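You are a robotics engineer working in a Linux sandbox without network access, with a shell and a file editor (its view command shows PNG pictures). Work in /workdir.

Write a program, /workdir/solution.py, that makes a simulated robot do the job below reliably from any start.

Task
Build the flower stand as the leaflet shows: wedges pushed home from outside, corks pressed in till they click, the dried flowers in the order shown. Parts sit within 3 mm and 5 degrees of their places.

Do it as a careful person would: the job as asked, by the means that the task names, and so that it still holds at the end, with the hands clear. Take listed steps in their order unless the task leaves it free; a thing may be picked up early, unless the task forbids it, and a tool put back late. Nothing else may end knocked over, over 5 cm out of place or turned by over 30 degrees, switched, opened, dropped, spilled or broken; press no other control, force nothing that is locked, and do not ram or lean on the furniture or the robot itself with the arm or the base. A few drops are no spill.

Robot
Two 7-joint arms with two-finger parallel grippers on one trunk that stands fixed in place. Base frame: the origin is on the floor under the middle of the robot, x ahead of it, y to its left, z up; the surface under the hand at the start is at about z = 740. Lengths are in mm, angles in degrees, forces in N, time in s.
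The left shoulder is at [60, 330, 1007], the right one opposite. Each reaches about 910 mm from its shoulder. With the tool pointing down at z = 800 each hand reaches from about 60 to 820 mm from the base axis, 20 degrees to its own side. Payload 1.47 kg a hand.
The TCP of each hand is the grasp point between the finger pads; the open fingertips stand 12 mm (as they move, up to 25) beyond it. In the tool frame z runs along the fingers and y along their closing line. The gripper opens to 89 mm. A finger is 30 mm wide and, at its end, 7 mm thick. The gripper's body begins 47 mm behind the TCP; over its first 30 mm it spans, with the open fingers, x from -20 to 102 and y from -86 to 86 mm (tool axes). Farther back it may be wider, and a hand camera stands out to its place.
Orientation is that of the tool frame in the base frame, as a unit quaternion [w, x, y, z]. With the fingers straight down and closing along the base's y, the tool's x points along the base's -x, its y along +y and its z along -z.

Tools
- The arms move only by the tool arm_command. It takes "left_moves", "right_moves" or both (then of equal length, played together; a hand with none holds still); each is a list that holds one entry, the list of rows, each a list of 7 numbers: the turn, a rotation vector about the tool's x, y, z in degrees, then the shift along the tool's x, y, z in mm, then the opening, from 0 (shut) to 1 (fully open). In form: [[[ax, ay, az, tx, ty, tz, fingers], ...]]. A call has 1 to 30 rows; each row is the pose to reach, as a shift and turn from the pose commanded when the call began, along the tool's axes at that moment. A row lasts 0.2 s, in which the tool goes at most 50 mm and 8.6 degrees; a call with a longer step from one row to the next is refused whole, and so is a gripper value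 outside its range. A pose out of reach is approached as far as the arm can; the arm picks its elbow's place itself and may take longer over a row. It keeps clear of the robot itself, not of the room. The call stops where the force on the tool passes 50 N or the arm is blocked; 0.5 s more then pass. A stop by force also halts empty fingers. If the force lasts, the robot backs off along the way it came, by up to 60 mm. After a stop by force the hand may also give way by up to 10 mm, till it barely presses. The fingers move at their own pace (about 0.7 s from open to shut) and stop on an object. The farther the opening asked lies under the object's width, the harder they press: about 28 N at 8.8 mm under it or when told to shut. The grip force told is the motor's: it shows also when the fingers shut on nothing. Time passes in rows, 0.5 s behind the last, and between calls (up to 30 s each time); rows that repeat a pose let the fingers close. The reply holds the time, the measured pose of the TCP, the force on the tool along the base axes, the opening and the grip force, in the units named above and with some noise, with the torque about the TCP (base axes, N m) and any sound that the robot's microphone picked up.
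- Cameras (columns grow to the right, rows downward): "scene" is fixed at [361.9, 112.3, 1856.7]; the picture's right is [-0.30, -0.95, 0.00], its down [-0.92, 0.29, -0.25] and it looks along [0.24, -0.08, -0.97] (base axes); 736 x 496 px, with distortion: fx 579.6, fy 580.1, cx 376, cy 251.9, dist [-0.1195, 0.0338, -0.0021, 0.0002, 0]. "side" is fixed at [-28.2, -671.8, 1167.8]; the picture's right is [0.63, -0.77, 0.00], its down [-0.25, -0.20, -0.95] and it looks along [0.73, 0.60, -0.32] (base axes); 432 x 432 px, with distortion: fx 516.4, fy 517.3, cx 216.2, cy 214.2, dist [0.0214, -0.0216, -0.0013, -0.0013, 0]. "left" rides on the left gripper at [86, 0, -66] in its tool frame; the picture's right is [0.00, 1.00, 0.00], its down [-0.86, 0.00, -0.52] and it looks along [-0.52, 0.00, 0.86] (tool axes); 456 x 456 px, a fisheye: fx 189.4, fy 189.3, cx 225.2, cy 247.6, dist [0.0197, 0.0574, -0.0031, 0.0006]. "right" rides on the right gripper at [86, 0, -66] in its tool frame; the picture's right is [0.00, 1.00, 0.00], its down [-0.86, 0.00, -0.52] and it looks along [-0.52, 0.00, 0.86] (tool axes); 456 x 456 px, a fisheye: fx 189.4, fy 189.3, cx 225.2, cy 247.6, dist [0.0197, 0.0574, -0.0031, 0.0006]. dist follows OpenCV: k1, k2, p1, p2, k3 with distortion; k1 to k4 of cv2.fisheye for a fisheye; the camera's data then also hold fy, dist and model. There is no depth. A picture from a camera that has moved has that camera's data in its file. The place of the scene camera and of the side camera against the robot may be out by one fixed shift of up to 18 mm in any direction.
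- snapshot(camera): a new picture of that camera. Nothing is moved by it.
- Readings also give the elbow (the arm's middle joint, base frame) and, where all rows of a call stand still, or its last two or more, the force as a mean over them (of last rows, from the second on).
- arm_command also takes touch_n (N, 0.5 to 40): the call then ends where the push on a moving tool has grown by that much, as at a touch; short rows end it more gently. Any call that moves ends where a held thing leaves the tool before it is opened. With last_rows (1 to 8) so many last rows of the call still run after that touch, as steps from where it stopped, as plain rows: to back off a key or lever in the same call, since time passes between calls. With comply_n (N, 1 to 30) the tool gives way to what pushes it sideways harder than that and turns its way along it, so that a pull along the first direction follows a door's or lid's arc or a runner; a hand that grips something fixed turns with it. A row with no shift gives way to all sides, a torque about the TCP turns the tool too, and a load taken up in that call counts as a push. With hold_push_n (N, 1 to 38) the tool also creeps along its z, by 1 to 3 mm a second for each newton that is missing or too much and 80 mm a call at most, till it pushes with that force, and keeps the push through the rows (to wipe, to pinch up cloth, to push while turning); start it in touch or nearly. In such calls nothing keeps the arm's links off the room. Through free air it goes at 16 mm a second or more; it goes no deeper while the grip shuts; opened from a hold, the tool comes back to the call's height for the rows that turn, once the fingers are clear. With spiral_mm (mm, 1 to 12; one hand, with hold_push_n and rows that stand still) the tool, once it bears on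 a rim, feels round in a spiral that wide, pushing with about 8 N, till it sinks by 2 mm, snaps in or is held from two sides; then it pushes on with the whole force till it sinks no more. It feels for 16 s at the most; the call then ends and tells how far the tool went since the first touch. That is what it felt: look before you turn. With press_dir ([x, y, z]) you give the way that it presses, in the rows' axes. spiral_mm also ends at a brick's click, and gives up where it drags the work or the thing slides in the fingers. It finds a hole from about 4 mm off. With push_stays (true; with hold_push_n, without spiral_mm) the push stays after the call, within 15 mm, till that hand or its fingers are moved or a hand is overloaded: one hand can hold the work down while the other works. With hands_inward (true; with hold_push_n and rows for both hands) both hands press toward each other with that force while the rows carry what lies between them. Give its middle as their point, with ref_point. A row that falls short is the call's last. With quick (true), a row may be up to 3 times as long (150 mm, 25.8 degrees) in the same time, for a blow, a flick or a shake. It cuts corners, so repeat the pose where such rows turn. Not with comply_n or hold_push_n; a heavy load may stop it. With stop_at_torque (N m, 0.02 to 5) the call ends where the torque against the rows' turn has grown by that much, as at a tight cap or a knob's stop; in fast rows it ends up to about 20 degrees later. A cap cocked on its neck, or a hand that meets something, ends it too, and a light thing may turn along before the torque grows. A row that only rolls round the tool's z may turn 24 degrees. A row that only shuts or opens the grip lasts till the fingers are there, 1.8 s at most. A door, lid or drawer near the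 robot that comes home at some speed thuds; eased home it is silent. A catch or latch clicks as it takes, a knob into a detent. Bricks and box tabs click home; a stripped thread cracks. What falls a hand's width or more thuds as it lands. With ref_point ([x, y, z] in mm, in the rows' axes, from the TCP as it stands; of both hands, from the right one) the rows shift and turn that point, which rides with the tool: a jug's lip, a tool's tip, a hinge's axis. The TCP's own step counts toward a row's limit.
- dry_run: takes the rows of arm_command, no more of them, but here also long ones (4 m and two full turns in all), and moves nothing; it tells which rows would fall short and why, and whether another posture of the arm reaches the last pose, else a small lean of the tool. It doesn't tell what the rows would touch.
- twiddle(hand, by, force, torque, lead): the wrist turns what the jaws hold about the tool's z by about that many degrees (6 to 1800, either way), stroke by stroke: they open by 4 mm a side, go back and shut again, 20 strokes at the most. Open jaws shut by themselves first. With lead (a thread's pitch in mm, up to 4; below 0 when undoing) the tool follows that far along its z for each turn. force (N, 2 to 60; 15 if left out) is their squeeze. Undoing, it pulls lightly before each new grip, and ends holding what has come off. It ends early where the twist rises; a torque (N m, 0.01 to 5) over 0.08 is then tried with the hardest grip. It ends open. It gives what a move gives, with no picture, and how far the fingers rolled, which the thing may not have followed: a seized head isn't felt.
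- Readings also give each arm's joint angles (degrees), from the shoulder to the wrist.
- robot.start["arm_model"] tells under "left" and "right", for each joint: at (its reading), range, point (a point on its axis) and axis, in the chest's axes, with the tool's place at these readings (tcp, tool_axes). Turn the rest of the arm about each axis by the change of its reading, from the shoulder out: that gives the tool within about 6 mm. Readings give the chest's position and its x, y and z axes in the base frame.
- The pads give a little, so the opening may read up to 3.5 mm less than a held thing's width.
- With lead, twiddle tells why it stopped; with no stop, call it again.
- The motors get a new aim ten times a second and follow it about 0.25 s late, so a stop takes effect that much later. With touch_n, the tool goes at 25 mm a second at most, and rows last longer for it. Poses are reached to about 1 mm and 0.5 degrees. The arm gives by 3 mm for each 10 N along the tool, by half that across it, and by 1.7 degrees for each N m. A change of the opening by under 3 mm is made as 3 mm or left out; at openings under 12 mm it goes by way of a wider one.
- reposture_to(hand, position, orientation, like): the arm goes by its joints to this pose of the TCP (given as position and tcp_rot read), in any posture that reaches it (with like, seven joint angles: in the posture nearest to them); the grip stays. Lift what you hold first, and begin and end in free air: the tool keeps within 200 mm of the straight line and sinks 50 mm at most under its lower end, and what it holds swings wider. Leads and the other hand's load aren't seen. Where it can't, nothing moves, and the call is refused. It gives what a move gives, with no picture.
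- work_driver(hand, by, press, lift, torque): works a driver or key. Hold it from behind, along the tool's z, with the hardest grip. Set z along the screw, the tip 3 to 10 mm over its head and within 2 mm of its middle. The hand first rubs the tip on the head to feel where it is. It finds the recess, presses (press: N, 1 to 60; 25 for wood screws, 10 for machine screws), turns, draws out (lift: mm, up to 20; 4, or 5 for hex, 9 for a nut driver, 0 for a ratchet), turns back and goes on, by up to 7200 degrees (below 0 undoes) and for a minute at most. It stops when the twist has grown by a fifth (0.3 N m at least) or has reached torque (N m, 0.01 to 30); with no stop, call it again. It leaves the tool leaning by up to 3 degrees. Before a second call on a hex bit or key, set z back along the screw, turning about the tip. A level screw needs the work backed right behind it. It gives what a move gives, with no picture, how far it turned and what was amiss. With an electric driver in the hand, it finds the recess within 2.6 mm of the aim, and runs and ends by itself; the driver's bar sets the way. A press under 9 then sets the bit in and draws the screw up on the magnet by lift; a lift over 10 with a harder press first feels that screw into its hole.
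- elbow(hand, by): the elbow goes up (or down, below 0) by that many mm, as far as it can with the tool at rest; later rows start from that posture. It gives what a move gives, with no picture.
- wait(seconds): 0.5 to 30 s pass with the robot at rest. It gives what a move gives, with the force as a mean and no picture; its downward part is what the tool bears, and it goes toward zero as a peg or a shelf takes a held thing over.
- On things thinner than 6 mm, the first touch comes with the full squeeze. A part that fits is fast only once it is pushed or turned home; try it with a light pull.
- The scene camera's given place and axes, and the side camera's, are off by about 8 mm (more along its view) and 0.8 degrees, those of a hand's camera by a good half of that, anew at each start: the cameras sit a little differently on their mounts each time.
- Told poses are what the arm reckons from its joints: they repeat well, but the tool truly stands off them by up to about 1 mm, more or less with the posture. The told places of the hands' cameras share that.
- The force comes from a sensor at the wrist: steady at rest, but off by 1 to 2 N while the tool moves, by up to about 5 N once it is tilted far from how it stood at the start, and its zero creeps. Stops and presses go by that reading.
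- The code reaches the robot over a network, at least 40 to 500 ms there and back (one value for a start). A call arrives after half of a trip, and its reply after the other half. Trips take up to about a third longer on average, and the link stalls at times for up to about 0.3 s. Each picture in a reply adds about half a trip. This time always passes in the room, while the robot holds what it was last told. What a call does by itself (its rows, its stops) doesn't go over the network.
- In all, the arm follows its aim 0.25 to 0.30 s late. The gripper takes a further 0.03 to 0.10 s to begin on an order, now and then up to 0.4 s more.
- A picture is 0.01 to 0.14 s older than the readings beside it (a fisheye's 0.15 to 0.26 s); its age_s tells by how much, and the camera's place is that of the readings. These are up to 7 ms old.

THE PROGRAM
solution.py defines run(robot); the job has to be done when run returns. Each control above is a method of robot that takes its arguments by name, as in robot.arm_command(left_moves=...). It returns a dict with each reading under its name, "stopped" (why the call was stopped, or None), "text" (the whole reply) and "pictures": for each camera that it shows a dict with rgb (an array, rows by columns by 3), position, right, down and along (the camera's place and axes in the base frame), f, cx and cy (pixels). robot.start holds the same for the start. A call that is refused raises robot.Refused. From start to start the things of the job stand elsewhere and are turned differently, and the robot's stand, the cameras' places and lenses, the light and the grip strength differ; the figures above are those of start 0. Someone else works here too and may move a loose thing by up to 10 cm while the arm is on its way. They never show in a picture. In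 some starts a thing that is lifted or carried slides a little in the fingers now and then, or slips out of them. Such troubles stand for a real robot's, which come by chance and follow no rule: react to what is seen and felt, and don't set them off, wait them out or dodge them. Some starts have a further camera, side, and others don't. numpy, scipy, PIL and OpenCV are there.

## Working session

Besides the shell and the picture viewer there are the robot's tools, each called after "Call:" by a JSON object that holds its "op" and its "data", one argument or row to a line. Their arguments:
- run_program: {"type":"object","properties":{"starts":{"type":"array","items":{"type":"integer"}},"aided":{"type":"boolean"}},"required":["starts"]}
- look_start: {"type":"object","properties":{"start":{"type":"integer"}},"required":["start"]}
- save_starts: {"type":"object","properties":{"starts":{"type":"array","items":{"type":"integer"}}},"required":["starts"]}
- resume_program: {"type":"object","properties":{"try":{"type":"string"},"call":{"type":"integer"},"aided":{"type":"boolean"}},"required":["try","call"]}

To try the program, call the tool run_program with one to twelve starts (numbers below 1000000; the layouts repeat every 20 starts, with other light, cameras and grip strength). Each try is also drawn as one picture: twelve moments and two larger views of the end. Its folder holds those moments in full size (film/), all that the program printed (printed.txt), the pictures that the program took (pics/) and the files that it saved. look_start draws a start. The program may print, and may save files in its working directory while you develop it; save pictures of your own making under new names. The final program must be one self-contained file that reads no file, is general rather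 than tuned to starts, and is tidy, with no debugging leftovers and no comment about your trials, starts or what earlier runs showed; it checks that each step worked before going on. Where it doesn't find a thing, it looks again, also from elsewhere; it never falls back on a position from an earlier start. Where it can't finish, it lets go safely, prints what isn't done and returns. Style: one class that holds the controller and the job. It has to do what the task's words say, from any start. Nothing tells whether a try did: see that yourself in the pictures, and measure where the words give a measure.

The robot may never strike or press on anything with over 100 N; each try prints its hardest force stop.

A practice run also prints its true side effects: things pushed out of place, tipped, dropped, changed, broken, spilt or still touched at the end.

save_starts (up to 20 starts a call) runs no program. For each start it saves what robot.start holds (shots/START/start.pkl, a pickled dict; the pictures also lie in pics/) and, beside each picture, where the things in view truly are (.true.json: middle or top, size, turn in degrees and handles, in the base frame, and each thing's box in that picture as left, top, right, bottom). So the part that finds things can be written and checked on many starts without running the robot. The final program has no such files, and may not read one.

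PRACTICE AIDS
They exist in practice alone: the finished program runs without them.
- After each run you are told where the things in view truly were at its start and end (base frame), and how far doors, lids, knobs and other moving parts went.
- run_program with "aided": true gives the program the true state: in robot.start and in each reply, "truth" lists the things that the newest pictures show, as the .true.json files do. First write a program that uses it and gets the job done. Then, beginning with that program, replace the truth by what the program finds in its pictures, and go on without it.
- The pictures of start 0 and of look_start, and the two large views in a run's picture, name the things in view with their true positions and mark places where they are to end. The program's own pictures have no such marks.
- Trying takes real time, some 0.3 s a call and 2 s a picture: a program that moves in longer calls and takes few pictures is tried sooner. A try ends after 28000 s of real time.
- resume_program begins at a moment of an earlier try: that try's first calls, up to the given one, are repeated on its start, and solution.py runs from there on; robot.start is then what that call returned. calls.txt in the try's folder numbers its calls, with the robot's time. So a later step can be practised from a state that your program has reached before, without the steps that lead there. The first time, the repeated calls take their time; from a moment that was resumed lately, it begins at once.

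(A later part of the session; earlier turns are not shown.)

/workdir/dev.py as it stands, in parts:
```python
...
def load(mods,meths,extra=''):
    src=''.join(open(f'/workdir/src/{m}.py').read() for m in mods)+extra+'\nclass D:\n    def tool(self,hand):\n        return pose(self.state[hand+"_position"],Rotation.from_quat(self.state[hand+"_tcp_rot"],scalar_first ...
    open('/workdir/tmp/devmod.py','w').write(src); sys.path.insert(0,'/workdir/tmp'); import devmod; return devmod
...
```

View /workdir/start0/pics/000_scene.png

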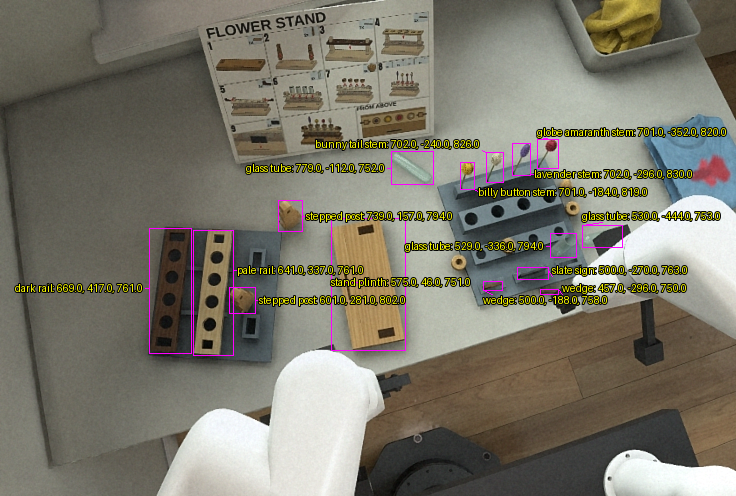

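```bash
cd /workdir; cat exp_phys.py; cat mkphys.py; ls runs; cat tmp/mockphys.py
```

```text
import json,time
class E(B):
    def __init__(self, robot):
        B.__init__(self, robot); self.aim={h:self.tool(h) for h in HANDS}; self.open={h:1. for h in HANDS}; self.f=open('log.txt','w'); self.shots=[]; self.n=0; self.times=[]
    def log(self,*a): print(*a,file=self.f,flush=True)
    def call(self,name,**kw):
        self.n+=1
        t=time.time(); t0=self.state['time']; self.state=getattr(self.robot,name)(**kw); self.times.append((name,round(self.state['time']-t0,1),round(time.time()-t,1))); return self.state
    def rep(self,h,tag):
        s=self.state; T=self.tool(h)
        self.log('%3d %-14s t%.0f'%(self.n,tag,s['time']),h[0],'p',np.round(T[:3,3],1),'err',np.round((T-self.aim[h])[:3,3],1),np.round(turn_between(self.aim[h],T),1),'F',s[h+'_wrist_force'],'w',s[h+'_grip_width'],s[h+'_finger_force'],(s['stopped'] or '')[16:],{k:v for k,v in s.items() if k not in self.known and 'mean' not in k and 'allow' not in k and 'stopped' not in k} or '')
    def go(self,h,goal,tag='',g=None,n=None,still=1,**kw):
        a=self.aim[h]
        if g is not None: self.open[h]=g
        n=n or int(max(1,np.ceil(norm(turn_between(a,goal))/8),np.ceil(norm((goal-a)[:3,3])/40)))
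        self.call('arm_command',**{h+'_moves':self.rows(h,goal,n,still,self.open[h])},**kw)
        if tag: self.rep(h,tag)
        if self.state['stopped'] or 'hold_push_n' in kw: 
            F=np.array(self.state[h+'_wrist_force']); self.aim[h]=moved(self.tool(h),-F*[.2,.2,.55])
    def by(self,h,d,tag='',**kw): self.go(h,moved(self.aim[h],d),tag,**kw)
    def grip(self,h,w,tag='grip'): self.go(h,self.aim[h],tag,g=w/89,still=0)
    def jump(self,h,goal):
        q,s=self.postures(h,[goal]); x=Rotation.from_matrix(goal[:3,:3]).as_quat(scalar_first=True)
        if not np.isfinite(s[0]): self.log('unreachable',goal[:3,3])
        self.call('reposture_to',hand=h,position=goal[:3,3].tolist(),orientation=x.tolist(),like=q[0].tolist()); self.aim[h]=goal
    def over(self,h,goal,z=960):
        def top(T):
            for zz in range(int(z),int(T[2,3]),-10):
                U=moved(T,[0,0,zz-T[2,3]])
                if self.postures(h,[U])[1][0]<20: return U
            return T
        U=top(self.aim[h])
        if U is not self.aim[h]: self.go(h,U,still=0)
        self.jump(h,top(goal))
    def look(self,*cams):
        out=[]
        for c in cams:
            self.n+=1; t=time.time(); o=self.robot.snapshot(camera=c); self.times.append((c,0,round(time.time()-t,1))); self.shots.append((c,o['pictures'][c],{k:v for k,v in self.state.items() if k!='pictures'},o.get('truth'))); out+=flat(o.get('truth'))
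        for t in out: self.truth.setdefault(t['name'],[])
        for n in set(t['name'] for t in out):
            for t in out:
                if t['name']==n:
                    self.truth[n]=[o for o in self.truth[n] if norm(np.subtract(o['centre'],t['centre']))>8]+[t]
        return out
    def show(self,name,*cams):
        seen=set()
        for t in self.look(*cams):
            if t['name']==name and str(t['centre']) not in seen:
                seen.add(str(t['centre'])); self.log('      truth',name,t['centre'],t['yaw'],t['tilt'],'rel',np.round(carry(inverse(self.P()),t['centre']),1))
    def P(self):
        t=self.truth['stand plinth'][-1]; return pose([*t['centre'][:2],0])@turn(Z,t['yaw'])
    def T(self,name,near=None):
        c=self.truth[name]; t=c[-1] if near is None else min(c,key=lambda t:norm(np.subtract(t['centre'][:2],near)))
        return pose(t['centre'])@turn(Z,t['yaw'])
    def best(self,h,goals):
        s=self.postures(h,goals)[1]; return int(np.argmin(s))
    def pair(self,h,picks,places):
        s=self.postures(h,picks)[1][:,None]+self.postures(h,places)[1][None]; i,j=np.unravel_index(np.argmin(s),s.shape); return picks[i],places[j]
def flat(tr):
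    tr=tr['things'] if isinstance(tr,dict) and 'things' in tr else tr
    if isinstance(tr,dict): tr=[t for v in tr.values() for t in (v['things'] if isinstance(v,dict) else v)]
    return tr or []
def tip(w): return 12+55*np.sqrt(1-((w/2-8.98)/55)**2)-42.04
def down(T,x,y,ztip,yaw,w,lean=0):
    p=carry(T,[x,y,0]); return tool_pose([p[0],p[1],ztip],heading(T[:2,0])+yaw,lean)@shift(z=-tip(w))
def run(robot):
    import pickle,traceback
    e=E(robot); e.known=set(robot.start)|{'stopped','text','truth'}; e.truth={}
    for t in flat(robot.start['truth']):
        e.truth.setdefault(t['name'],[])
        if not any(o['centre']==t['centre'] for o in e.truth[t['name']]): e.truth[t['name']].append(t)
    try: job(e)
    except Exception: e.log(traceback.format_exc())
    e.log(e.times)
    pickle.dump(e.shots,open('shots.pkl','wb'))

def push(e,h,tag,fs,**kw):
    for f in fs: e.go(h,e.aim[h],tag+' push%d'%f,hold_push_n=f,still=4,**kw)
def pull(e,h,by=8):
    a=e.tool(h); e.go(h,moved(a,[0,0,by]),'pull',n=2,still=2); e.go(h,a,'back',n=2,still=1)
def job(e):
    (jobA if norm(np.array(STARTS)-e.state['left_position']).min()<1 else jobB)(e)
def jobA(e):
    h='left'
    e.jump('right',tool_pose([380,-330,1080],180-40))
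    for k,near in enumerate([(601,281),(739,157)]):
        S=e.T('stepped post',near); P=e.P(); zb=S[2,3]-54
        pick,place=e.pair(h,[down(S,0,0,zb+80,a,16) for a in (90,-90)],[down(P,104*(1-2*k),18,746+80,a,16) for a in (-90,)])
        e.open[h]=.45; e.over(h,pick); e.go(h,pick,'post at'); e.grip(h,0); e.over(h,place,950)
        e.go(h,moved(place,[0,0,20])); e.look(h); d=e.T('stepped post',place[:2,3])[:3,3]-place[:3,3]; d[2]=0
        if norm(d)<4: place=moved(place,-d)
        e.go(h,moved(place,[0,0,-2]),'post touch',touch_n=5,n=5)
        if e.tool(h)[2,3]-place[2,3]>4: e.go(h,e.aim[h],'spiral',hold_push_n=6,spiral_mm=3,still=1)
        if k==0:
            a=e.tool(h); goal=pose([525,-85,a[2,3]])@turn(Z,96)@pose(axes=a[:3,:3]); e.go(h,goal,'drag',n=14,still=2)
        else: push(e,h,'post',(10,)); pull(e,h); push(e,h,'post',(30,)); pull(e,h)
        e.grip(h,40); e.by(h,[0,0,100]); e.show('stepped post',h)
    for name,z in (('dark rail',782),('pale rail',820)):
        S=e.T(name); P=e.P()
        pick,place=e.pair(h,[down(S,0,0,757.5,a,48) for a in (0,180)],[down(P,0,18,z+1.5,a,48) for a in (0,180)])
        e.open[h]=.72; e.over(h,pick); e.go(h,pick,'rail at'); e.grip(h,0); e.over(h,place,930)
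        e.go(h,moved(place,[0,0,858-z]),'hover'); e.show(name,h); d=e.T(name)[:3,3]-place[:3,3]; d[2]=0
        if norm(d)<4: place=moved(place,-d)
        e.go(h,moved(place,[0,0,-3]),'touch',touch_n=6,n=8)
        for _ in range(2):
            if e.tool(h)[2,3]-place[2,3]>4: e.go(h,e.aim[h],'spiral',hold_push_n=10,spiral_mm=3,still=1)
        push(e,h,name,(20,)); pull(e,h,6)
        e.grip(h,64); e.by(h,[0,0,100]); e.show(name,h)
    e.over(h,tool_pose([380,330,1080],180+40),1080)
    h='right'
    for k,near in enumerate([(500,-188),(457,-296)]):
        S=e.T('wedge',near); P=e.P(); zb=S[2,3]-10; s=1-2*k
        W=P@shift(s*107,18,0)@turn(Z,180*k); opts=[(down(S,23,0,zb+9.5,a,6),down(W,23,0,830+9.5,a,6)) for a in (0,180)]
        pick,place=min(opts,key=lambda o:e.postures(h,o)[1].sum()); out=W[:3,0]
        e.open[h]=.25; e.over(h,pick,930); e.go(h,pick,'wedge at'); e.grip(h,0); e.over(h,moved(place,out*28),930)
        e.go(h,moved(place,out*28+Z*1),'wedge hover'); e.show('wedge',h); d=carry(inverse(W),e.T('wedge',place[:2,3])[:3,3])
        if abs(d[1])<4: e.by(h,-W[:3,1]*d[1])
        for _ in range(3): e.by(h,-out*10,'wedge in',touch_n=3,n=2,still=1)
        e.show('wedge',h)
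        e.grip(h,22); e.by(h,[0,0,30]); e.open[h]=.7; e.look(h); P=e.P(); W=P@shift(s*107,18,0)@turn(Z,180*k)
        pin=min([down(W,9,0,842,a,32) for a in (90,-90)],key=lambda o:e.postures(h,[o])[1][0])
        e.go(h,moved(pin,[0,0,30])); e.go(h,pin,'pinch at')
        for w in (36,30,0): e.grip(h,w,'pinch%d'%w)
        e.grip(h,50); e.by(h,[0,0,60]); e.show('wedge',h)
def jobB(e):
    h='right'; e.jump('left',tool_pose([380,330,1080],180+40))
    S=pose(e.T('glass tube',(529,-336))[:3,3]); zb=S[2,3]-46; H=pose(e.T('slate sign')[:3,3]+[135,-28,0])
    pick=down(S,0,0,zb+72,90,25); place=down(H,0,0,748+72,35,25)
    e.open[h]=.5; e.over(h,pick); e.go(h,pick,'tube at'); e.grip(h,0); e.over(h,place,960); e.go(h,moved(place,[0,0,55])); e.go(h,moved(place,[0,0,-3]),'touch',touch_n=5,n=6)
    e.grip(h,42); e.by(h,[0,0,70]); e.show('glass tube',h); H=pose(e.T('glass tube',H[:2,3])[:3,3]); top=H[2,3]+46
    S=pose(e.T('slate sign')[:3,3]+[65,28,0]); pick=down(S,0,0,763,90,30); place=down(H,0,0,top+1,35,30)
    e.open[h]=.52; e.over(h,pick,930); e.go(h,moved(pick,[0,0,20])); e.look(h); e.go(h,moved(pick,[0,0,-8]),'cork at',touch_n=3,n=4); e.by(h,[0,0,3]); e.grip(h,0); e.look(h); e.over(h,place,930)
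    e.go(h,moved(place,[0,0,18]),'hover'); e.look(h); e.go(h,moved(place,[0,0,-3]),'touch',touch_n=4,n=5); e.look(h); push(e,h,'held cork',(8,)); e.go(h,e.tool(h))
    e.grip(h,46); e.by(h,[0,0,25]); e.look(h); e.grip(h,0); e.by(h,[0,0,-25],'touch top',touch_n=3,n=5)
    push(e,h,'cork',(8,14,20,26,32,38))
    e.go(h,moved(e.tool(h),[0,0,50]),g=.35); e.look(h)
    name='billy button stem'; S=pose(e.T(name)[:3,3])
    pick=down(S,0,0,835,180,3,-55)@shift(z=9); place=down(H,0,0,835,180,3,-55)@shift(z=9)
    e.over(h,pick@shift(z=-50),980); e.go(h,pick@shift(z=-50)); e.look(h); e.go(h,pick,'stem at'); e.grip(h,0); e.look(h)
    e.by(h,[0,0,115]); e.show(name,h); e.go(h,moved(place,[0,0,115]),'hover'); e.show(name,h); e.go(h,moved(place,[0,0,42]),'down',touch_n=2,n=8); e.show(name,h)
    e.grip(h,30); e.go(h,e.aim[h]@shift(z=-60)); e.show(name,h)
    P=e.P(); S=e.T('slate sign')
    pick,place=min([(down(S,0,0,764,a,4),down(P,0,-38,770,a,4)) for a in (0,180)],key=lambda o:e.postures(h,o)[1].sum())
    e.open[h]=.25; e.over(h,pick,980); e.go(h,pick,'sign at'); e.grip(h,0); e.over(h,place,940)
    e.go(h,moved(place,[0,0,12]),'hover'); e.show('slate sign',h); d=e.T('slate sign')[:3,3]-place[:3,3]; d[2]=0
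    if norm(d)<4: place=moved(place,-d)
    e.go(h,moved(place,[0,0,-8]),'touch',touch_n=4,n=5)
    if e.tool(h)[2,3]-place[2,3]>4: e.go(h,e.aim[h],'spiral',hold_push_n=6,spiral_mm=3,still=1)
    push(e,h,'sign',(10,20)); pull(e,h,4)
    e.grip(h,22); e.by(h,[0,0,80]); e.show('slate sign',h)
STARTS=[[364.9, 142.0, 1133.0], [366.4, 138.1, 1110.5], [372.5, 119.4, 1070.9]]
import sys
s=open('exp_survey.py').read(); k=open('exp_kin.py').read()
rows=s[s.index('    def rows'):s.index('    def jump')]
k=k[:k.index('    def call')] if '    def call' in k else k
open('solution.py','w').write(open('src/00_head.py').read()+k+rows+open('src/30_arm.py').read()+open(sys.argv[1]).read())
002_start0
003_start0
004_start0
004_start1
004_start2
005_start0
005_start1
005_start12
005_start14
005_start15
005_start16
005_start17
005_start18
005_start3
005_start5
005_start7
005_start9
006_start0
006_start20
006_start40
007_start0
007_start100
007_start20
007_start40
007_start60
007_start80
import sys,pickle,os,copy; sys.path.insert(0,'/workdir'); import numpy as np, solution as S, truth
from scipy.spatial.transform import Rotation as R
st=pickle.load(open('shots/0/start.pkl','rb')); tr=truth.things(0); st['truth']=tr
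if sys.argv[1]=='B': S.STARTS=[[0,0,0]]
class M:
    start=st
    def __init__(s): s.s=dict(st); s.b=S.B(s); s.b.state=s.s; s.t=0
    def set(s,h,T):
        q,c=s.b.postures(h,[T])
        if not c[0]<6: print('BAD',h,np.round(T[:3,3]),np.round(q[0]),c)
        s.s[h+'_position']=T[:3,3].tolist(); s.s[h+'_tcp_rot']=R.from_matrix(T[:3,:3]).as_quat(scalar_first=True).tolist()
    def reposture_to(s,hand,position,orientation,like): s.set(hand,S.pose(position,R.from_quat(orientation,scalar_first=True).as_matrix())); s.s['time']+=2.5; return dict(s.s,stopped=None)
    def arm_command(s,**kw):
        for h in S.HANDS:
            if h+'_moves' in kw:
                rows=np.array(kw[h+'_moves'][0]); assert len(rows)<=30; d=np.diff(np.r_[np.zeros((1,7)),rows],axis=0); assert S.norm(d[:,:3]).max()<8.6 and S.norm(d[:,3:6]).max()<50
                r=rows[-1]; s.set(h,s.b.tool(h)@S.shift(*r[3:6])@S.turn(r[:3],1)); s.s['time']+=len(rows)*.2+.9
                if len(rows)==16 and S.norm(r[:3])>90:
                    for t in tr:
                        if t['name']=='stand plinth': t.update(centre=[509,19,751],yaw=-92)
        return dict(s.s,stopped=None)
    def snapshot(s,camera): return dict(pictures={camera:0},truth=copy.deepcopy(tr))
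m=M(); os.chdir('tmp'); S.run(m); print(m.s['time']); print(''.join(l for l in open('log.txt') if 'Error' in l or 'File' in l or 'unreach' in l))
```

```bash
cd /workdir; ls runs/007_start0 runs/007_start0/*/ | head -60; python3 - <<'E'
import pickle
d=pickle.load(open('shots/0/start.pkl','rb'))
print(d.keys())
print({k:(v if k!='rgb' else v.shape) for k,v in d['pictures']['left'].items()})
print(d['arm_model'])
E
cat runs/007_start0/log.txt | cut -c1-220 | head -70
```

```text
runs/007_start0:
calls.txt
film
film.png
log.txt
pics
printed.txt
shots.pkl
solution.py

runs/007_start0/film/:
00_0s.png
01_13s.png
02_28s.png
03_49s.png
04_62s.png
05_93s.png
06_105s.png
07_132s.png
08_148s.png
09_175s.png
10_196s.png
11_208s.png

runs/007_start0/pics/:
000_left.json
000_left.png
000_right.json
000_right.png
000_scene.json
000_scene.png
000_side.json
000_side.png
010_left.json
010_left.png
016_left.json
016_left.png
026_left.json
026_left.png
040_left.json
040_left.png
050_left.json
050_left.png
060_left.json
060_left.png
070_left.json
070_left.png
080_left.json
080_left.png
091_right.json
091_right.png
096_right.json
096_right.png
099_right.json
099_right.png
109_right.json
109_right.png
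118_right.json
118_right.png
123_right.json
dict_keys(['stopped', 'text', 'time', 'left_position', 'left_tcp_rot', 'left_wrist_force', 'left_wrist_torque', 'left_grip_width', 'left_finger_force', 'left_joint angles', 'left_elbow', 'right_position', 'right_tcp_rot', 'right_wrist_force', 'right_wrist_torque', 'right_grip_width', 'right_finger_force', 'right_joint angles', 'right_elbow', 'chest position', 'chest axes', 'pictures', 'arm_model'])
{'position': array([ 279.5,  142.1, 1199.7]), 'right': array([-0.0024,  1.    ,  0.0014]), 'down': array([0.8557, 0.0013, 0.5175]), 'along': array([ 0.5175,  0.0025, -0.8557]), 'f': 189.4, 'cx': 225.2, 'cy': 247.6, 'fy': 189.3, 'dist': array([ 0.0197,  0.0574, -0.0031,  0.0006]), 'model': 'fisheye', 'age_s': 0.184, 'rgb': (456, 456, 3)}
{'left': {'at': [60.2, -23.68, -21.32, 110.83, -8.4, 91.44, -139.64], 'range': [[-175.0, 175.0], [-116.0, 118.0], [-175.0, 175.0], [-3.0, 181.0], [-175.0, 175.0], [-95.0, 178.0], [-175.0, 175.0]], 'point': [[60.0, 330.0, 0.0], [60.0, 330.0, 0.0], [1.5, 432.1, 268.3], [40.3, 402.7, 288.0], [307.3, 191.0, 372.9], [307.3, 191.0, 372.9], [365.1, 141.8, 275.8]], 'axis': [[0.0, 0.0, -1.0], [0.8677, 0.497, 0.0], [0.1996, -0.3486, -0.9158], [0.6429, 0.7519, -0.146], [-0.7621, 0.647, -0.0241], [0.6472, 0.7623, 0.0], [0.0007, -0.0006, 1.0]], 'slides': [False, False, False, False, False, False, False], 'tcp': [365.0, 141.9, 126.0], 'tool_axes': [[-1.0, -0.0005, 0.0007], [-0.0005, 1.0, 0.0006], [-0.0007, 0.0006, -1.0]]}, 'right': {'at': [78.46, -35.49, -42.84, 115.11, -23.2, 92.19, -139.67], 'range': [[-175.0, 175.0], [-116.0, 118.0], [-175.0, 175.0], [-3.0, 181.0], [-175.0, 175.0], [-95.0, 178.0], [-175.0, 175.0]], 'point': [[60.0, -330.0, 0.0], [60.0, -330.0, 0.0], [26.0, -496.7, 238.6], [67.2, -473.1, 260.9],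 [345.4, -276.3, 345.8], [345.4, -276.3, 345.8], [403.3, -226.8, 248.9]], 'axis': [[0.0, 0.0, 1.0], [-0.9798, 0.2, 0.0], [-0.1161, -0.5688, 0.8142], [-0.6077, 0.6891, 0.3947], [0.7606, 0.6479, 0.04], [-0.6485, 0.7612, 0.0012], [0.0006, 0.0021, -1.0]], 'slides': [False, False, False, False, False, False, False], 'tcp': [403.4, -226.5, 99.1], 'tool_axes': [[-1.0, -0.0017, -0.0006], [-0.0017, 1.0, 0.0021], [0.0006, 0.0021, -1.0]]}}
  3 post at        t9 l p [600.8 281.3 852.4] err [-0.2  0.3 -0.6] [ 0.1 -0.2  0. ] F [0.0, 0.0, 0.0] w 39.9 0.0  
  4 grip           t10 l p [601.  281.3 852.7] err [ 0.   0.3 -0.3] [0.3 0.  0. ] F [0.2, 0.0, 0.4] w 16.0 27.5  
  9 post touch     t18 l p [469.8  38.4 850.3] err [ 0.4 -0.5  1.3] [ 0.1  0.1 -0.2] F [-0.5, 0.7, 3.0] w 16.0 27.6  
 10 drag           t22 l p [525.3 -85.2 849.8] err [ 0.3 -0.2 -0.5] [-0.2  0.2 -0.1] F [1.0, 0.1, -2.0] w 16.4 27.3  
 11 grip           t23 l p [525.2 -85.2 849.9] err [ 0.2 -0.2 -0.4] [-0.2  0.2 -0.1] F [0.1, 0.1, 0.0] w 40.3 0.1  
      truth stepped post [523.0, -85.0, 800.0] -91.0 0 rel [103.4  17.6 800. ]
      truth stepped post [739.0, 157.0, 794.0] -156.0 0 rel [-145.9  225.   794. ]
 16 post at        t29 l p [738.9 156.9 844.8] err [-0.1 -0.1 -0.2] [-0.   0.  -0.2] F [0.3, 0.1, 0.0] w 40.3 0.0  
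 17 grip           t30 l p [739.  156.9 844.9] err [ 0.  -0.1 -0.1] [-0.   0.  -0.2] F [0.2, 0.0, 0.1] w 16.0 27.3  
 22 post touch     t37 l p [531.  122.3 867.1] err [ 0.8 -0.3 18.1] [0.1 0.2 0.1] F [0.2, 0.1, -0.1] w 16.0 27.5  (left hand): the force on the tool changed by as much as was asked; the commanded pose now lies on the row
 23 spiral         t43 l p [531.2 124.9 850.3] err [  0.2   2.6 -16.9] [-0.1  0.1 -0. ] F [0.1, 0.0, 0.4] w 16.0 27.8  (left hand): it sank and bears again, or is held from two sides; the commanded pose is now the measur
 24 post push10    t45 l p [531.7 124.6 850.3] err [ 0.5 -0.3  0.2] [ 0.1 -0.1 -0.1] F [-3.9, 1.8, 9.3] w 16.0 28.5  
 25 pull           t46 l p [530.3 125.2 858.6] err [-1.4  0.6  0.3] [-0.2  0.  -0. ] F [0.3, -0.1, -0.4] w 16.0 28.0  
 26 back           t48 l p [530.5 125.3 850.4] err [-1.2  0.7  0.1] [-0.2  0.  -0. ] F [0.2, -0.2, 0.2] w 16.0 28.1  
 27 post push30    t49 l p [534.1 124.6 848. ] err [ 2.4  0.  -2.3] [-0.3  1.  -0. ] F [-5.8, 4.0, 24.6] w 16.0 28.0  
 28 pull           t51 l p [529.8 125.9 853. ] err [-4.3  1.3 -3. ] [ 0.2 -0.8  0.1] F [0.4, 0.0, -0.2] w 16.0 27.7  
 29 back           t52 l p [529.8 126.1 848.3] err [-4.3  1.5  0.3] [ 0.2 -0.9  0. ] F [-2.2, 1.2, 5.7] w 16.0 28.4  
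 30 grip           t54 l p [529.7 126.1 848.3] err [-4.4  1.5  0.3] [ 0.2 -0.9  0. ] F [0.2, -0.1, 0.0] w 40.3 0.0  
      truth stepped post [520.0, -82.0, 800.0] -91.0 0 rel [104.7  16.8 800. ]
      truth stepped post [525.0, 126.0, 800.0] -92.0 0 rel [-103.3   18.2  800. ]
 35 rail at        t62 l p [669.5 417.  780.7] err [0.5 0.  0.3] [-0.1  0.  -0.1] F [-0.1, -0.1, -0.2] w 64.5 0.1  
 36 grip           t64 l p [669.6 417.  780.6] err [0.6 0.  0.2] [-0.1  0.  -0.1] F [0.1, 0.0, -0.2] w 48.1 28.0  
 39 hover          t70 l p [523.5  22.7 882.1] err [ 0.5  0.  -0.3] [ 0.1  0.1 -0. ] F [0.3, -0.1, -0.6] w 48.1 27.9  
      truth dark rail [524.0, 23.0, 863.0] -91.0 0 rel [-3.00e-01  1.90e+01  8.63e+02]
 41 touch          t71 l p [522.9  22.6 878.1] err [ 0.9  0.2 74.7] [ 0.1  0.1 -0. ] F [0.1, -0.2, -0.6] w 48.1 28.0  (left hand): the force on the tool changed by as much as was asked; the commanded pose now lies on the
 42 spiral         t93 l p [524.9  18.7 805.8] err [  2.   -3.9 -72.6] [ 0.2 -0.   0.8] F [3.4, 1.6, 6.2] w 48.1 28.1  {'the left tool went since the first touch': [1.4, -3.7, -0.7]}
 43 dark rail push20 t95 l p [525.   18.5 805.7] err [0.8 0.1 3.3] [ 0.2 -0.  -0.2] F [-3.7, 7.1, 19.8] w 48.1 27.6  
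 44 pull           t96 l p [520.6  19.  810.2] err [-4.4  0.5 -1.5] [-0.5 -0.2 -0.5] F [0.7, 0.1, -0.7] w 48.1 28.1  
 45 back           t98 l p [521.   18.8 805.7] err [-4.   0.3  0. ] [-0.4 -0.1 -0.5] F [0.2, 0.8, 2.1] w 48.1 28.3  
 46 grip           t99 l p [519.9  19.3 804.7] err [-5.1  0.8 -1. ] [-0.4 -0.1 -0.5] F [0.2, 0.2, -0.2] w 63.6 0.1  
      truth dark rail [521.0, 20.0, 787.0] -91.0 0 rel [7.00e-01 1.70e+01 7.87e+02]
 51 rail at        t105 l p [641.1 337.  779.6] err [ 0.1  0.  -0.8] [-0.2 -0.2  0. ] F [0.3, 0.1, -0.1] w 63.6 0.1  
 52 grip           t106 l p [641.5 336.9 780.8] err [ 0.5 -0.1  0.4] [-0.  -0.1 -0.1] F [0.0, 0.0, -0.1] w 48.1 28.0  
 55 hover          t111 l p [522.   21.1 882.5] err [0.  0.4 0.1] [0.  0.  0.1] F [0.3, 0.1, -0.6] w 48.1 28.0  
      truth pale rail [522.0, 21.0, 863.0] -91.0 0 rel [-3.00e-01  1.80e+01  8.63e+02]
 57 touch          t112 l p [521.8  21.  878.1] err [-0.2  0.6 36.7] [-0.1 -0.1 -0. ] F [0.1, -0.1, -1.1] w 48.1 28.5  (left hand): the force on the tool changed by as much as was asked; the commanded pose now lies on th
 58 spiral         t132 l p [520.6  19.6 845. ] err [ -1.2  -1.4 -33.7] [0.6 0.6 1.6] F [1.8, -1.9, 6.2] w 48.1 27.7  {'the left tool went since the first touch': [-1.7, -0.5, 0.3]}
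 59 pale rail push20 t133 l p [521.6  18.9 844.1] err [ 1.4 -1.1  2.5] [ 0.2 -0.2 -0.6] F [-2.2, 2.6, 19.4] w 48.1 27.7  
 60 pull           t135 l p [518.1  21.7 846.6] err [-3.5  2.8 -3.5] [-0.4 -0.2  0. ] F [0.9, -0.5, 0.7] w 48.1 27.6  
 61 back           t136 l p [520.1  20.9 844.7] err [-1.5  2.   0.6] [0. 0. 0.] F [3.1, -0.9, 4.3] w 48.1 28.2  
 62 grip           t138 l p [520.1  20.9 844.5] err [-1.5  2.   0.4] [ 0.2 -0.   0. ] F [0.0, 0.1, -0.1] w 63.6 0.1  
      truth pale rail [521.0, 21.0, 825.0] -92.0 0 rel [ -1.6  17.  825. ]
 68 wedge at       t148 r p [ 500.1 -165.1  782.2] err [ 0.1 -0.1  0.1] [0.  0.2 0.2] F [0.1, 0.0, -0.1] w 21.6 0.1  
 69 grip           t149 r p [ 500.  -165.2  782.3] err [ 0.  -0.2  0.2] [0.  0.2 0.2] F [0.0, -0.1, -0.1] w 6.3 27.3  
 72 wedge hover    t156 r p [ 516.9 -138.3  865.4] err [0.4 0.2 0.3] [ 0.1 -0.1  0.3] F [0.2, 0.3, 0.1] w 6.3 27.0  
      truth wedge [517.0, -116.0, 841.0] -92.0 1 rel [135.5  17.7 841. ]
      truth wedge [457.0, -296.0, 750.0] 78.0 0 rel [317.4 -35.9 750. ]
 75 wedge in       t158 r p [ 517.4 -128.3  865.4] err [0.3 0.2 0.3] [ 0.1 -0.1  0.3] F [0.2, -0.1, 0.0] w 6.1 27.2  
 76 wedge in       t159 r p [ 517.9 -118.   865.3] err [0.5 0.6 0.2] [ 0.2 -0.1  0.3] F [0.2, -0.1, 0.1] w 6.1 27.1  
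 77 wedge in       t161 r p [ 517.8 -108.6  865. ] err [ 0.  -0.  -0.1] [ 0.2 -0.1  0.3] F [0.1, -0.2, 0.1] w 6.1 27.7  
      truth wedge [518.0, -86.0, 841.0] -92.0 1 rel [105.4  17.7 841. ]
      truth wedge [457.0, -296.0, 750.0] 78.0 0 rel [317.4 -35.9 750. ]
 79 grip           t162 r p [ 517.7 -108.7  865. ] err [-0.1 -0.1 -0.1] [ 0.1 -0.1  0.3] F [0.2, 0.0, 0.2] w 22.1 0.0  
 83 pinch at       t168 r p [517.8 -96.8 866.9] err [-0.1 -0.2  0.4] [ 0.1 -0.1 -0.2] F [0.3, 0.4, -0.2] w 61.9 0.0  
 84 pinch36        t169 r p [517.8 -96.7 867. ] err [-0.1 -0.1  0.5] [ 0.1 -0.1 -0.2] F [0.3, 0.6, 0.2] w 35.9 0.2  
 85 pinch30        t170 r p [517.9 -96.  867. ] err [-0.   0.6  0.5] [ 0.2 -0.1 -0.2] F [0.2, 2.0, 0.7] w 30.4 0.0  
 86 pinch0         t175 r p [518.  -95.6 866.9] err [0.1 1.  0.4] [ 0.3 -0.1 -0.3] F [0.4, 2.3, 2.6] w 30.0 28.0  
 87 grip           t177 r p [517.9 -96.6 866.6] err [-0.  -0.   0.1] [-0.  -0.2  0.2] F [-0.1, 0.2, 0.1] w 49.6 0.0  
      truth wedge [518.0, -89.0, 840.0] -92.0 0 rel [108.4  17.8 840. ]
      truth wedge [457.0, -296.0, 750.0] 78.0 0 rel [317.4 -35.9 750. ]
 92 wedge at       t183 r p [ 461.6 -273.4  774.2] err [-0.2  0.1  0.1] [-0.  -0.2 -0.2] F [0.3, -0.3, 0.5] w 21.6 0.1  
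 93 grip           t184 r p [ 461.5 -273.4  774.1] err [-0.3  0.1 -0. ] [-0.  -0.2 -0.2] F [0.2, -0.4, 0.4] w 6.3 27.4  
 96 wedge hover    t190 r p [527.5 177.1 865.4] err [-0.  -0.2  0.3] [0.1 0.1 0.3] F [0.1, 0.1, -0.1] w 6.3 27.6  
      truth wedge [518.0, -88.0, 840.0] -92.0 0 rel [107.4  17.8 840. ]
      truth wedge [526.0, 154.0, 841.0] 88.0 1 rel [-134.7   17.3  841. ]
 99 wedge in       t192 r p [527.2 167.7 865.4] err [-0.6  0.4  0.3] [0.1 0.2 0.1] F [-0.3, 2.4, 1.3] w 6.1 26.7  
100 wedge in       t194 r p [527.9 157.6 865.4] err [0.4 0.3 0.3] [0.1 0.2 0.3] F [0.4, 2.0, -0.1] w 6.1 27.2  
101 wedge in       t195 r p [527.5 147.8 865.3] err [0.4 0.5 0.2] [0.1 0.2 0.3] F [0.2, 2.2, 1.2] w 6.1 27.8  
      truth wedge [515.0, -114.0, 841.0] -93.0 0 rel [112.5  16.9 841. ]
      truth wedge [526.0, 124.0, 841.0] 88.0 1 rel [-125.8   19.6  841. ]
```

```bash
cd /workdir; cat tmp/leaf.py; cat cam.py; sed -n 70,200p runs/007_start0/log.txt | cut -c1-200 | head -24; ls runs/007_start20
```

```text
import cv2,numpy as np,pickle,sys
sys.path.insert(0,'.')
from cam import tile
# homography by features from start 19 scene (leaflet large) to the others
ref=cv2.imread('shots/19/pics/000_scene.png'); ref2=cv2.resize(ref,None,fx=3,fy=3,interpolation=cv2.INTER_CUBIC)
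mask=np.zeros(ref2.shape[:2],np.uint8); mask[0:480,350*3//2:1560]=255
x0,x1=int((1608-1497)/.78+80)*3,int((1808-1497)/.78+80)*3
mask[:]=0; mask[0:475,x0:x1]=255
s=cv2.SIFT_create(4000,contrastThreshold=.02); k0,d0=s.detectAndCompute(cv2.cvtColor(ref2,6),mask)
ims=[]
for n in range(20):
    best=None
    for c in ('scene','side'):
        im=cv2.imread(f'shots/{n}/pics/000_{c}.png')
        if im is None: continue
        im=cv2.resize(im,None,fx=3,fy=3,interpolation=cv2.INTER_CUBIC)
        k,d=s.detectAndCompute(cv2.cvtColor(im,6),None)
        m=[a for a,b in cv2.BFMatcher().knnMatch(d0,d,2) if a.distance<.8*b.distance]
        if len(m)<8: continue
        H,inl=cv2.findHomography(np.float32([k[a.trainIdx].pt for a in m]),np.float32([k0[a.queryIdx].pt for a in m]),cv2.RANSAC,6)
        if H is not None and (best is None or inl.sum()>best[0]): best=(inl.sum(),cv2.warpPerspective(im,H,ref2.shape[1::-1]))
    o=best[1][190:490,x0+230:x1].copy(); o=cv2.resize(o,None,fx=.85,fy=.85); o=np.clip(o*(200/np.percentile(o,85)),0,255).astype(np.uint8); cv2.putText(o,str(n),(4,20),0,.7,(0,0,255),2); ims.append(o)
tile(ims,4,'tmp/a.png')
import numpy as np, cv2, pickle
from scipy.spatial.transform import Rotation as Rot
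def quat2R(q): return Rot.from_quat([q[1],q[2],q[3],q[0]]).as_matrix()
def camR(c):
    u,_,vt=np.linalg.svd(np.c_[c['right'],c['down'],c['along']]); return u@vt
def proj_local(c,P):
    k=c['dist']
    if c['model']=='fisheye':
        r=np.hypot(P[...,0],P[...,1])+1e-9; t=np.arctan2(r,P[...,2]); t2=t*t
        s=t*(1+t2*(k[0]+t2*(k[1]+t2*(k[2]+t2*k[3]))))/r
        x,y=P[...,0]*s,P[...,1]*s
    else:
        a,b=P[...,0]/P[...,2],P[...,1]/P[...,2]; r2=a*a+b*b
        s=1+r2*(k[0]+r2*(k[1]+r2*k[4]))
        x=a*s+2*k[2]*a*b+k[3]*(r2+2*a*a); y=b*s+k[2]*(r2+2*b*b)+2*k[3]*a*b
    return np.stack([c['f']*x+c['cx'],c['fy']*y+c['cy']],-1)
def proj(c,P): return proj_local(c,(np.asarray(P,float)-c['position'])@camR(c))
def virt(c,target,half,size=500,up=(0,0,1)):
    """pinhole view from the camera's centre toward target; half = mm at target"""
    d=np.array(target,float)-c['position']; D=np.linalg.norm(d); d/=D
    r=np.cross(d,up); r/=np.linalg.norm(r); dn=np.cross(d,r)
    g=(np.arange(size)-(size-1)/2)*2*half/size
    P=np.array(target,float)+g[None,:,None]*r+g[:,None,None]*dn
    uv=proj(c,P).astype(np.float32)
    return cv2.remap(c['rgb'],uv[...,0],uv[...,1],cv2.INTER_CUBIC)[...,::-1].copy()
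def ortho(c,o,ex,ey,w,h,res):
    """picture of the plane through o spanned by ex (right), ey (up)"""
    gx=(np.arange(int(w/res))+.5)*res-w/2; gy=h/2-(np.arange(int(h/res))+.5)*res
    P=np.array(o,float)+gx[None,:,None]*np.array(ex,float)+gy[:,None,None]*np.array(ey,float)
    uv=proj(c,P).astype(np.float32)
    return cv2.remap(c['rgb'],uv[...,0],uv[...,1],cv2.INTER_CUBIC)[...,::-1].copy()
def tile(ims,cols,out):
    h=max(i.shape[0] for i in ims); w=max(i.shape[1] for i in ims)
    M=np.zeros(((len(ims)+cols-1)//cols*h,cols*w,3),np.uint8)
    for k,i in enumerate(ims): M[k//cols*h:k//cols*h+i.shape[0],k%cols*w:k%cols*w+i.shape[1]]=i
    cv2.imwrite(out,M)
def grid(im,res,w,h,step=10):
    im=im.copy()
    for x in np.arange(-(w//2//step)*step,w/2,step):
        u=int(round((x+w/2)/res-.5)); cv2.line(im,(u,0),(u,6 if x%50 else 14),(0,0,255),1); cv2.line(im,(u,im.shape[0]-(6 if x%50 else 14)),(u,im.shape[0]),(0,0,255),1)
    for y in np.arange(-(h//2//step)*step,h/2,step):
        v=int(round((h/2-y)/res-.5)); cv2.line(im,(0,v),(6 if y%50 else 14,v),(0,0,255),1)
    return im
def axes(yaw):
    a=np.radians(yaw); return np.array([np.cos(a),np.sin(a),0]),np.array([-np.sin(a),np.cos(a),0])
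      truth wedge [526.0, 124.0, 841.0] 88.0 1 rel [-125.8   19.6  841. ]
103 grip           t196 r p [527.1 147.3 864.6] err [-0.   0.  -0.5] [0.1 0.2 0.3] F [0.2, 0.0, -0.1] w 22.1 0.1  
107 pinch at       t202 r p [524.  114.  865.9] err [-0.  -0.3 -0.6] [ 0.1  0.1 -0.1] F [0.0, 0.1, 0.4] w 61.9 0.0  
108 pinch36        t203 r p [524.  114.  866.1] err [-0.  -0.3 -0.4] [ 0.1  0.1 -0.1] F [0.0, -0.1, 0.3] w 35.9 0.3  
109 pinch30        t204 r p [524.1 113.8 866.1] err [ 0.1 -0.5 -0.4] [0.1 0.1 0.1] F [0.0, -0.4, 0.4] w 30.0 0.1  
110 pinch0         t205 r p [524.1 113.6 866.3] err [ 0.1 -0.7 -0.2] [-0.2  0.2 -0.1] F [1.4, -1.3, 0.4] w 16.4 27.8  
111 grip           t206 r p [523.7 114.3 866.8] err [-0.3 -0.   0.3] [-0.  -0.3 -0.1] F [0.1, 0.0, 0.4] w 50.0 0.0  
      truth wedge [517.0, -103.0, 840.0] -92.0 0 rel [108.4  17.8 840. ]
      truth wedge [487.0, 139.0, 743.0] -3.0 90 rel [-132.4  -20.6  743. ]
[('reposture_to', 4.4, 16.8), ('reposture_to', 2.8, 11.5), ('arm_command', 1.5, 7.9), ('arm_command', 1.2, 8.7), ('arm_command', 1.3, 10.3), ('reposture_to', 2.2, 16.7), ('arm_command', 2.1, 15.7), ('
calls.txt
film
film.png
log.txt
pics
printed.txt
shots.pkl
solution.py
```

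View /workdir/runs/007_start0/film.png

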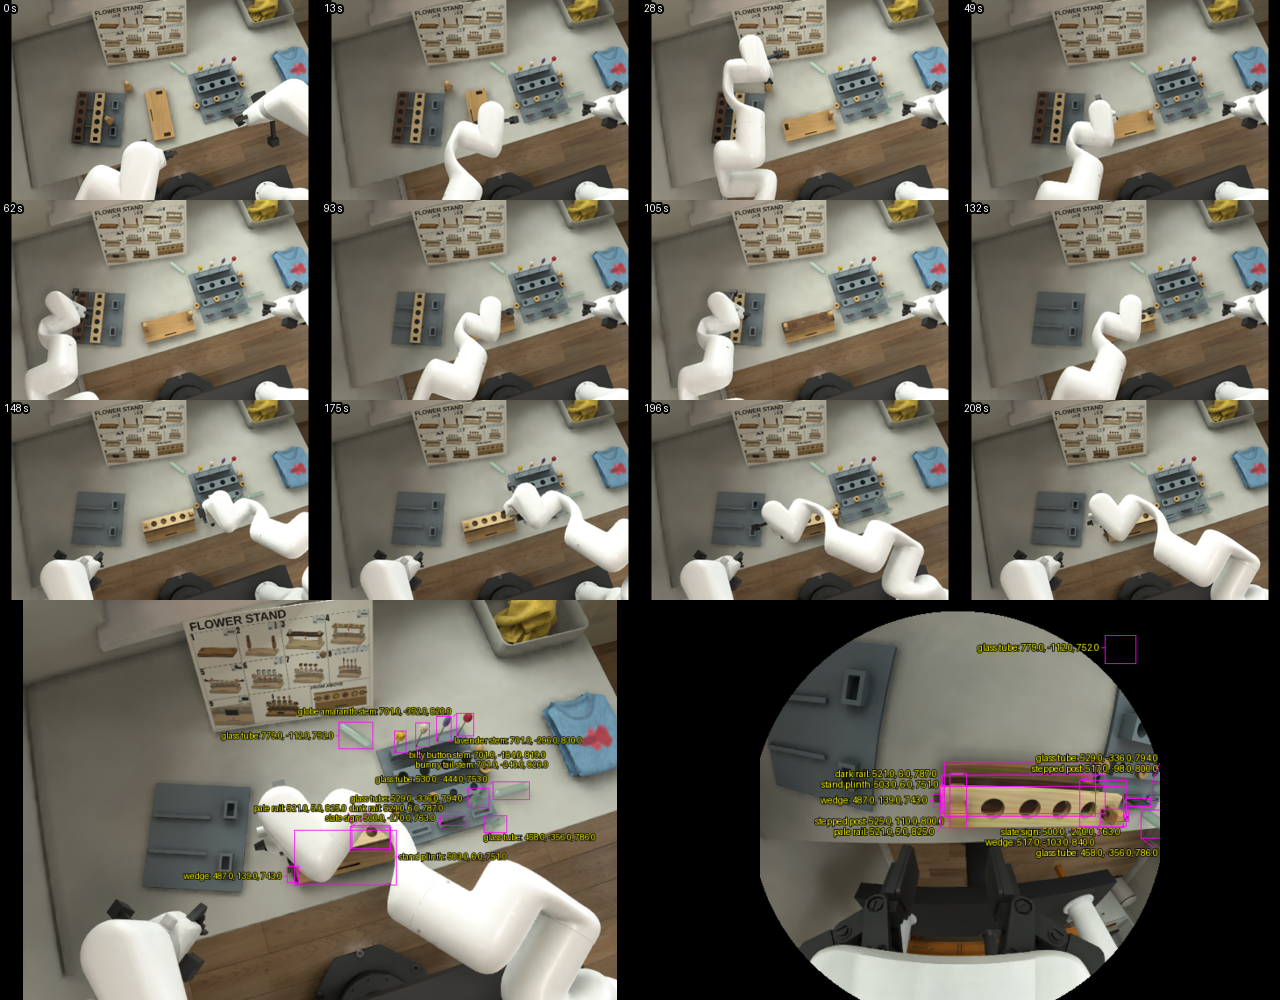

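```bash
cd /workdir; python3 - <<'E'
import cv2
im=cv2.imread('shots/19/pics/000_scene.png'); print(im.shape)
o=cv2.resize(im[0:175,200:500],None,fx=4,fy=4,interpolation=cv2.INTER_CUBIC); cv2.imwrite('tmp/a.png',o)
E
cat runs/007_start20/log.txt | cut -c1-230 | head -45
```

```text
(496, 736, 3)
  3 post at        t9 l p [600.6 280.9 852.9] err [-0.4 -0.1 -0.1] [0.  0.  0.1] F [0.1, 0.1, 0.0] w 40.5 0.1  
  4 grip           t11 l p [600.7 280.9 853.2] err [-0.3 -0.1  0.2] [ 0.1 -0.   0.1] F [0.1, 0.1, 0.2] w 16.1 28.0  
  9 post touch     t17 l p [470.3  38.7 850.4] err [-0.1 -0.2  1.4] [ 0.1  0.1 -0.2] F [-0.1, -0.2, 2.6] w 16.1 27.3  
 10 drag           t21 l p [524.9 -85.1 850.2] err [-0.1 -0.1 -0.2] [-0.2  0.   0. ] F [0.1, -0.2, -0.8] w 16.3 27.3  
 11 grip           t23 l p [524.9 -85.1 850.3] err [-0.1 -0.1 -0.1] [-0.2  0.   0.2] F [0.0, 0.1, 0.0] w 40.5 0.1  
      truth stepped post [523.0, -85.0, 800.0] -92.0 0 rel [104.4  17.7 800. ]
      truth stepped post [739.0, 156.0, 794.0] -156.0 0 rel [-143.9  225.1  794. ]
 16 post at        t30 l p [738.6 155.7 844.6] err [-0.4 -0.3 -0.4] [-0.   0.2  0.1] F [0.0, 0.1, -0.2] w 40.5 0.0  
 17 grip           t32 l p [738.7 155.7 845.3] err [-0.3 -0.3  0.3] [0.1 0.2 0.1] F [0.0, 0.1, 0.0] w 16.1 27.8  
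 22 post touch     t40 l p [531.3 123.  850.7] err [ 0.1 -0.6  1.7] [0.1 0.2 0.1] F [-1.1, 0.4, 3.3] w 16.1 27.9  
 23 post push10    t41 l p [531.6 122.9 850.6] err [ 0.4 -0.7  1.6] [0.  0.2 0.1] F [-2.3, 0.6, 8.8] w 16.1 28.1  
 24 pull           t43 l p [530.6 123.6 857.7] err [-1.   0.7 -0.9] [-0.1 -0.1 -0. ] F [-0.2, -0.7, -0.1] w 16.1 27.8  
 25 back           t44 l p [530.4 123.7 850.7] err [-1.2  0.8  0.1] [-0.  -0.1 -0. ] F [-0.7, -0.2, 2.0] w 16.1 27.5  
 26 post push30    t46 l p [534.1 122.9 848.2] err [ 2.5  0.  -2.4] [-0.1  0.7 -0.1] F [-7.4, 4.4, 27.2] w 16.1 27.7  
 27 pull           t48 l p [529.4 124.6 854.7] err [-4.7  1.7 -1.5] [ 0.1 -0.8  0.1] F [-0.2, -0.1, -0.4] w 16.1 28.2  
 28 back           t49 l p [529.5 124.6 847.8] err [-4.6  1.7 -0.4] [ 0.1 -0.8  0.1] F [-1.7, 0.7, 3.2] w 16.1 28.4  
 29 grip           t50 l p [529.7 124.3 846.2] err [-4.4  1.4 -2. ] [ 0.1 -0.8  0.1] F [-0.1, 0.1, 0.2] w 40.5 0.1  
      truth stepped post [522.0, -83.0, 800.0] -90.0 0 rel [103.7  17.8 800. ]
      truth stepped post [526.0, 125.0, 800.0] -92.0 0 rel [-104.3   18.2  800. ]
 34 rail at        t58 l p [668.6 416.9 780.1] err [-0.4 -0.1 -0.3] [-0.1  0.   0.1] F [0.1, 0.1, 0.1] w 64.4 0.1  
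 35 grip           t60 l p [668.7 417.  780.6] err [-0.3  0.   0.2] [-0.1  0.   0.1] F [0.0, 0.1, 0.1] w 48.1 28.2  
 38 hover          t65 l p [523.5  20.8 882.3] err [-0.5  0.1 -0.1] [-0.1  0.1 -0.2] F [0.0, 0.0, -0.5] w 48.1 28.0  
      truth dark rail [524.0, 21.0, 863.0] -91.0 0 rel [-3.00e-01  1.80e+01  8.63e+02]
 40 touch          t68 l p [524.5  20.6 843.8] err [ 0.5  0.2 40.4] [-0.1  0.1 -0.2] F [0.2, 0.0, -0.4] w 48.1 28.4  (left hand): the force on the tool changed by as much as was asked; the commanded pose now lies on the row's line
 41 spiral         t88 l p [529.1  21.8 805.9] err [  4.6   1.2 -38.1] [ 0.3 -0.   0.3] F [-2.0, 1.5, 7.9] w 48.1 27.4  {'the left tool went since the first touch': [4.2, 1.5, -0.6]}
 42 dark rail push20 t90 l p [529.3  21.6 805.9] err [-0.2  0.1  4.3] [0. 0. 0.] F [-5.9, 5.0, 19.6] w 48.1 27.8  
 43 pull           t91 l p [526.2  23.3 809.9] err [-3.1  1.7 -2. ] [-0.2 -0.2 -0.5] F [0.9, -0.1, -0.4] w 48.1 28.0  
 44 back           t93 l p [527.   23.1 805.7] err [-2.3  1.5 -0.2] [-0.1 -0.1 -0.3] F [0.7, 0.5, 2.5] w 48.1 28.4  
 45 grip           t94 l p [525.6  23.  803.7] err [-3.7  1.4 -2.2] [-0.1 -0.1 -0.3] F [0.0, 0.2, -0.1] w 63.7 0.0  
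      truth dark rail [527.0, 23.0, 787.0] -91.0 0 rel [ -1.3  17.  787. ]
 50 rail at        t101 l p [640.8 337.  780.1] err [-0.2  0.  -0.3] [-0.  -0.1  0.1] F [-0.2, 0.3, 0.0] w 63.7 0.0  
 51 grip           t103 l p [640.9 337.  780.3] err [-0.1  0.  -0.1] [0.  0.  0.1] F [-0.5, 0.3, -0.1] w 48.1 28.1  
 54 hover          t108 l p [527.5  21.8 882. ] err [-0.5  0.1 -0.4] [-0.2  0.1 -0.1] F [-0.2, 0.2, 0.0] w 0.0 23.3  
      truth pale rail [644.0, 337.0, 761.0] -19.0 0 rel [-317.3  128.5  761. ]
 56 touch          t111 l p [528.2  21.5 841.1] err [ 0.2 -0.2 -0.3] [-0.2  0.1 -0.1] F [-0.2, 0.2, 0.1] w 0.0 22.4  
 57 pale rail push20 t112 l p [528.7  21.5 816.1] err [  0.7  -0.2 -25.3] [ 0.   0.2 -0.1] F [-2.0, 1.5, 7.3] w 0.0 21.5  
 58 pull           t114 l p [527.6  22.5 821.1] err [-1.1  1.  -1. ] [-0.2 -0.1  0.1] F [-0.1, 0.4, -0.3] w 0.0 22.8  
 59 back           t115 l p [527.8  22.2 816.2] err [-0.9  0.7  0.1] [-0.1 -0.1  0.1] F [-0.1, 0.1, 1.5] w 0.0 22.1  
 60 grip           t117 l p [527.7  21.9 815.5] err [-1.   0.4 -0.6] [-0.2 -0.2  0.1] F [-0.3, 0.2, -0.1] w 63.9 0.2  
      truth pale rail [644.0, 337.0, 761.0] -19.0 0 rel [-317.3  128.5  761. ]
 66 wedge at       t128 r p [ 500.  -164.9  782.4] err [0.  0.1 0.3] [-0.   0.  -0.2] F [-0.1, -0.2, 0.3] w 22.1 0.1  
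 67 grip           t130 r p [ 499.8 -165.   781.9] err [-0.2  0.  -0.2] [-0.   0.  -0.2] F [0.0, -0.1, 0.0] w 6.4 27.2  
 70 wedge hover    t137 r p [ 525.5 -136.1  865.1] err [ 0.3  0.2 -0. ] [0.  0.  0.1] F [-0.1, 0.0, 0.1] w 6.0 26.9  
      truth wedge [526.0, -113.0, 842.0] -91.0 0 rel [134.7  18.4 842. ]
      truth wedge [457.0, -297.0, 750.0] 78.0 0 rel [319.9 -47.4 750. ]
```

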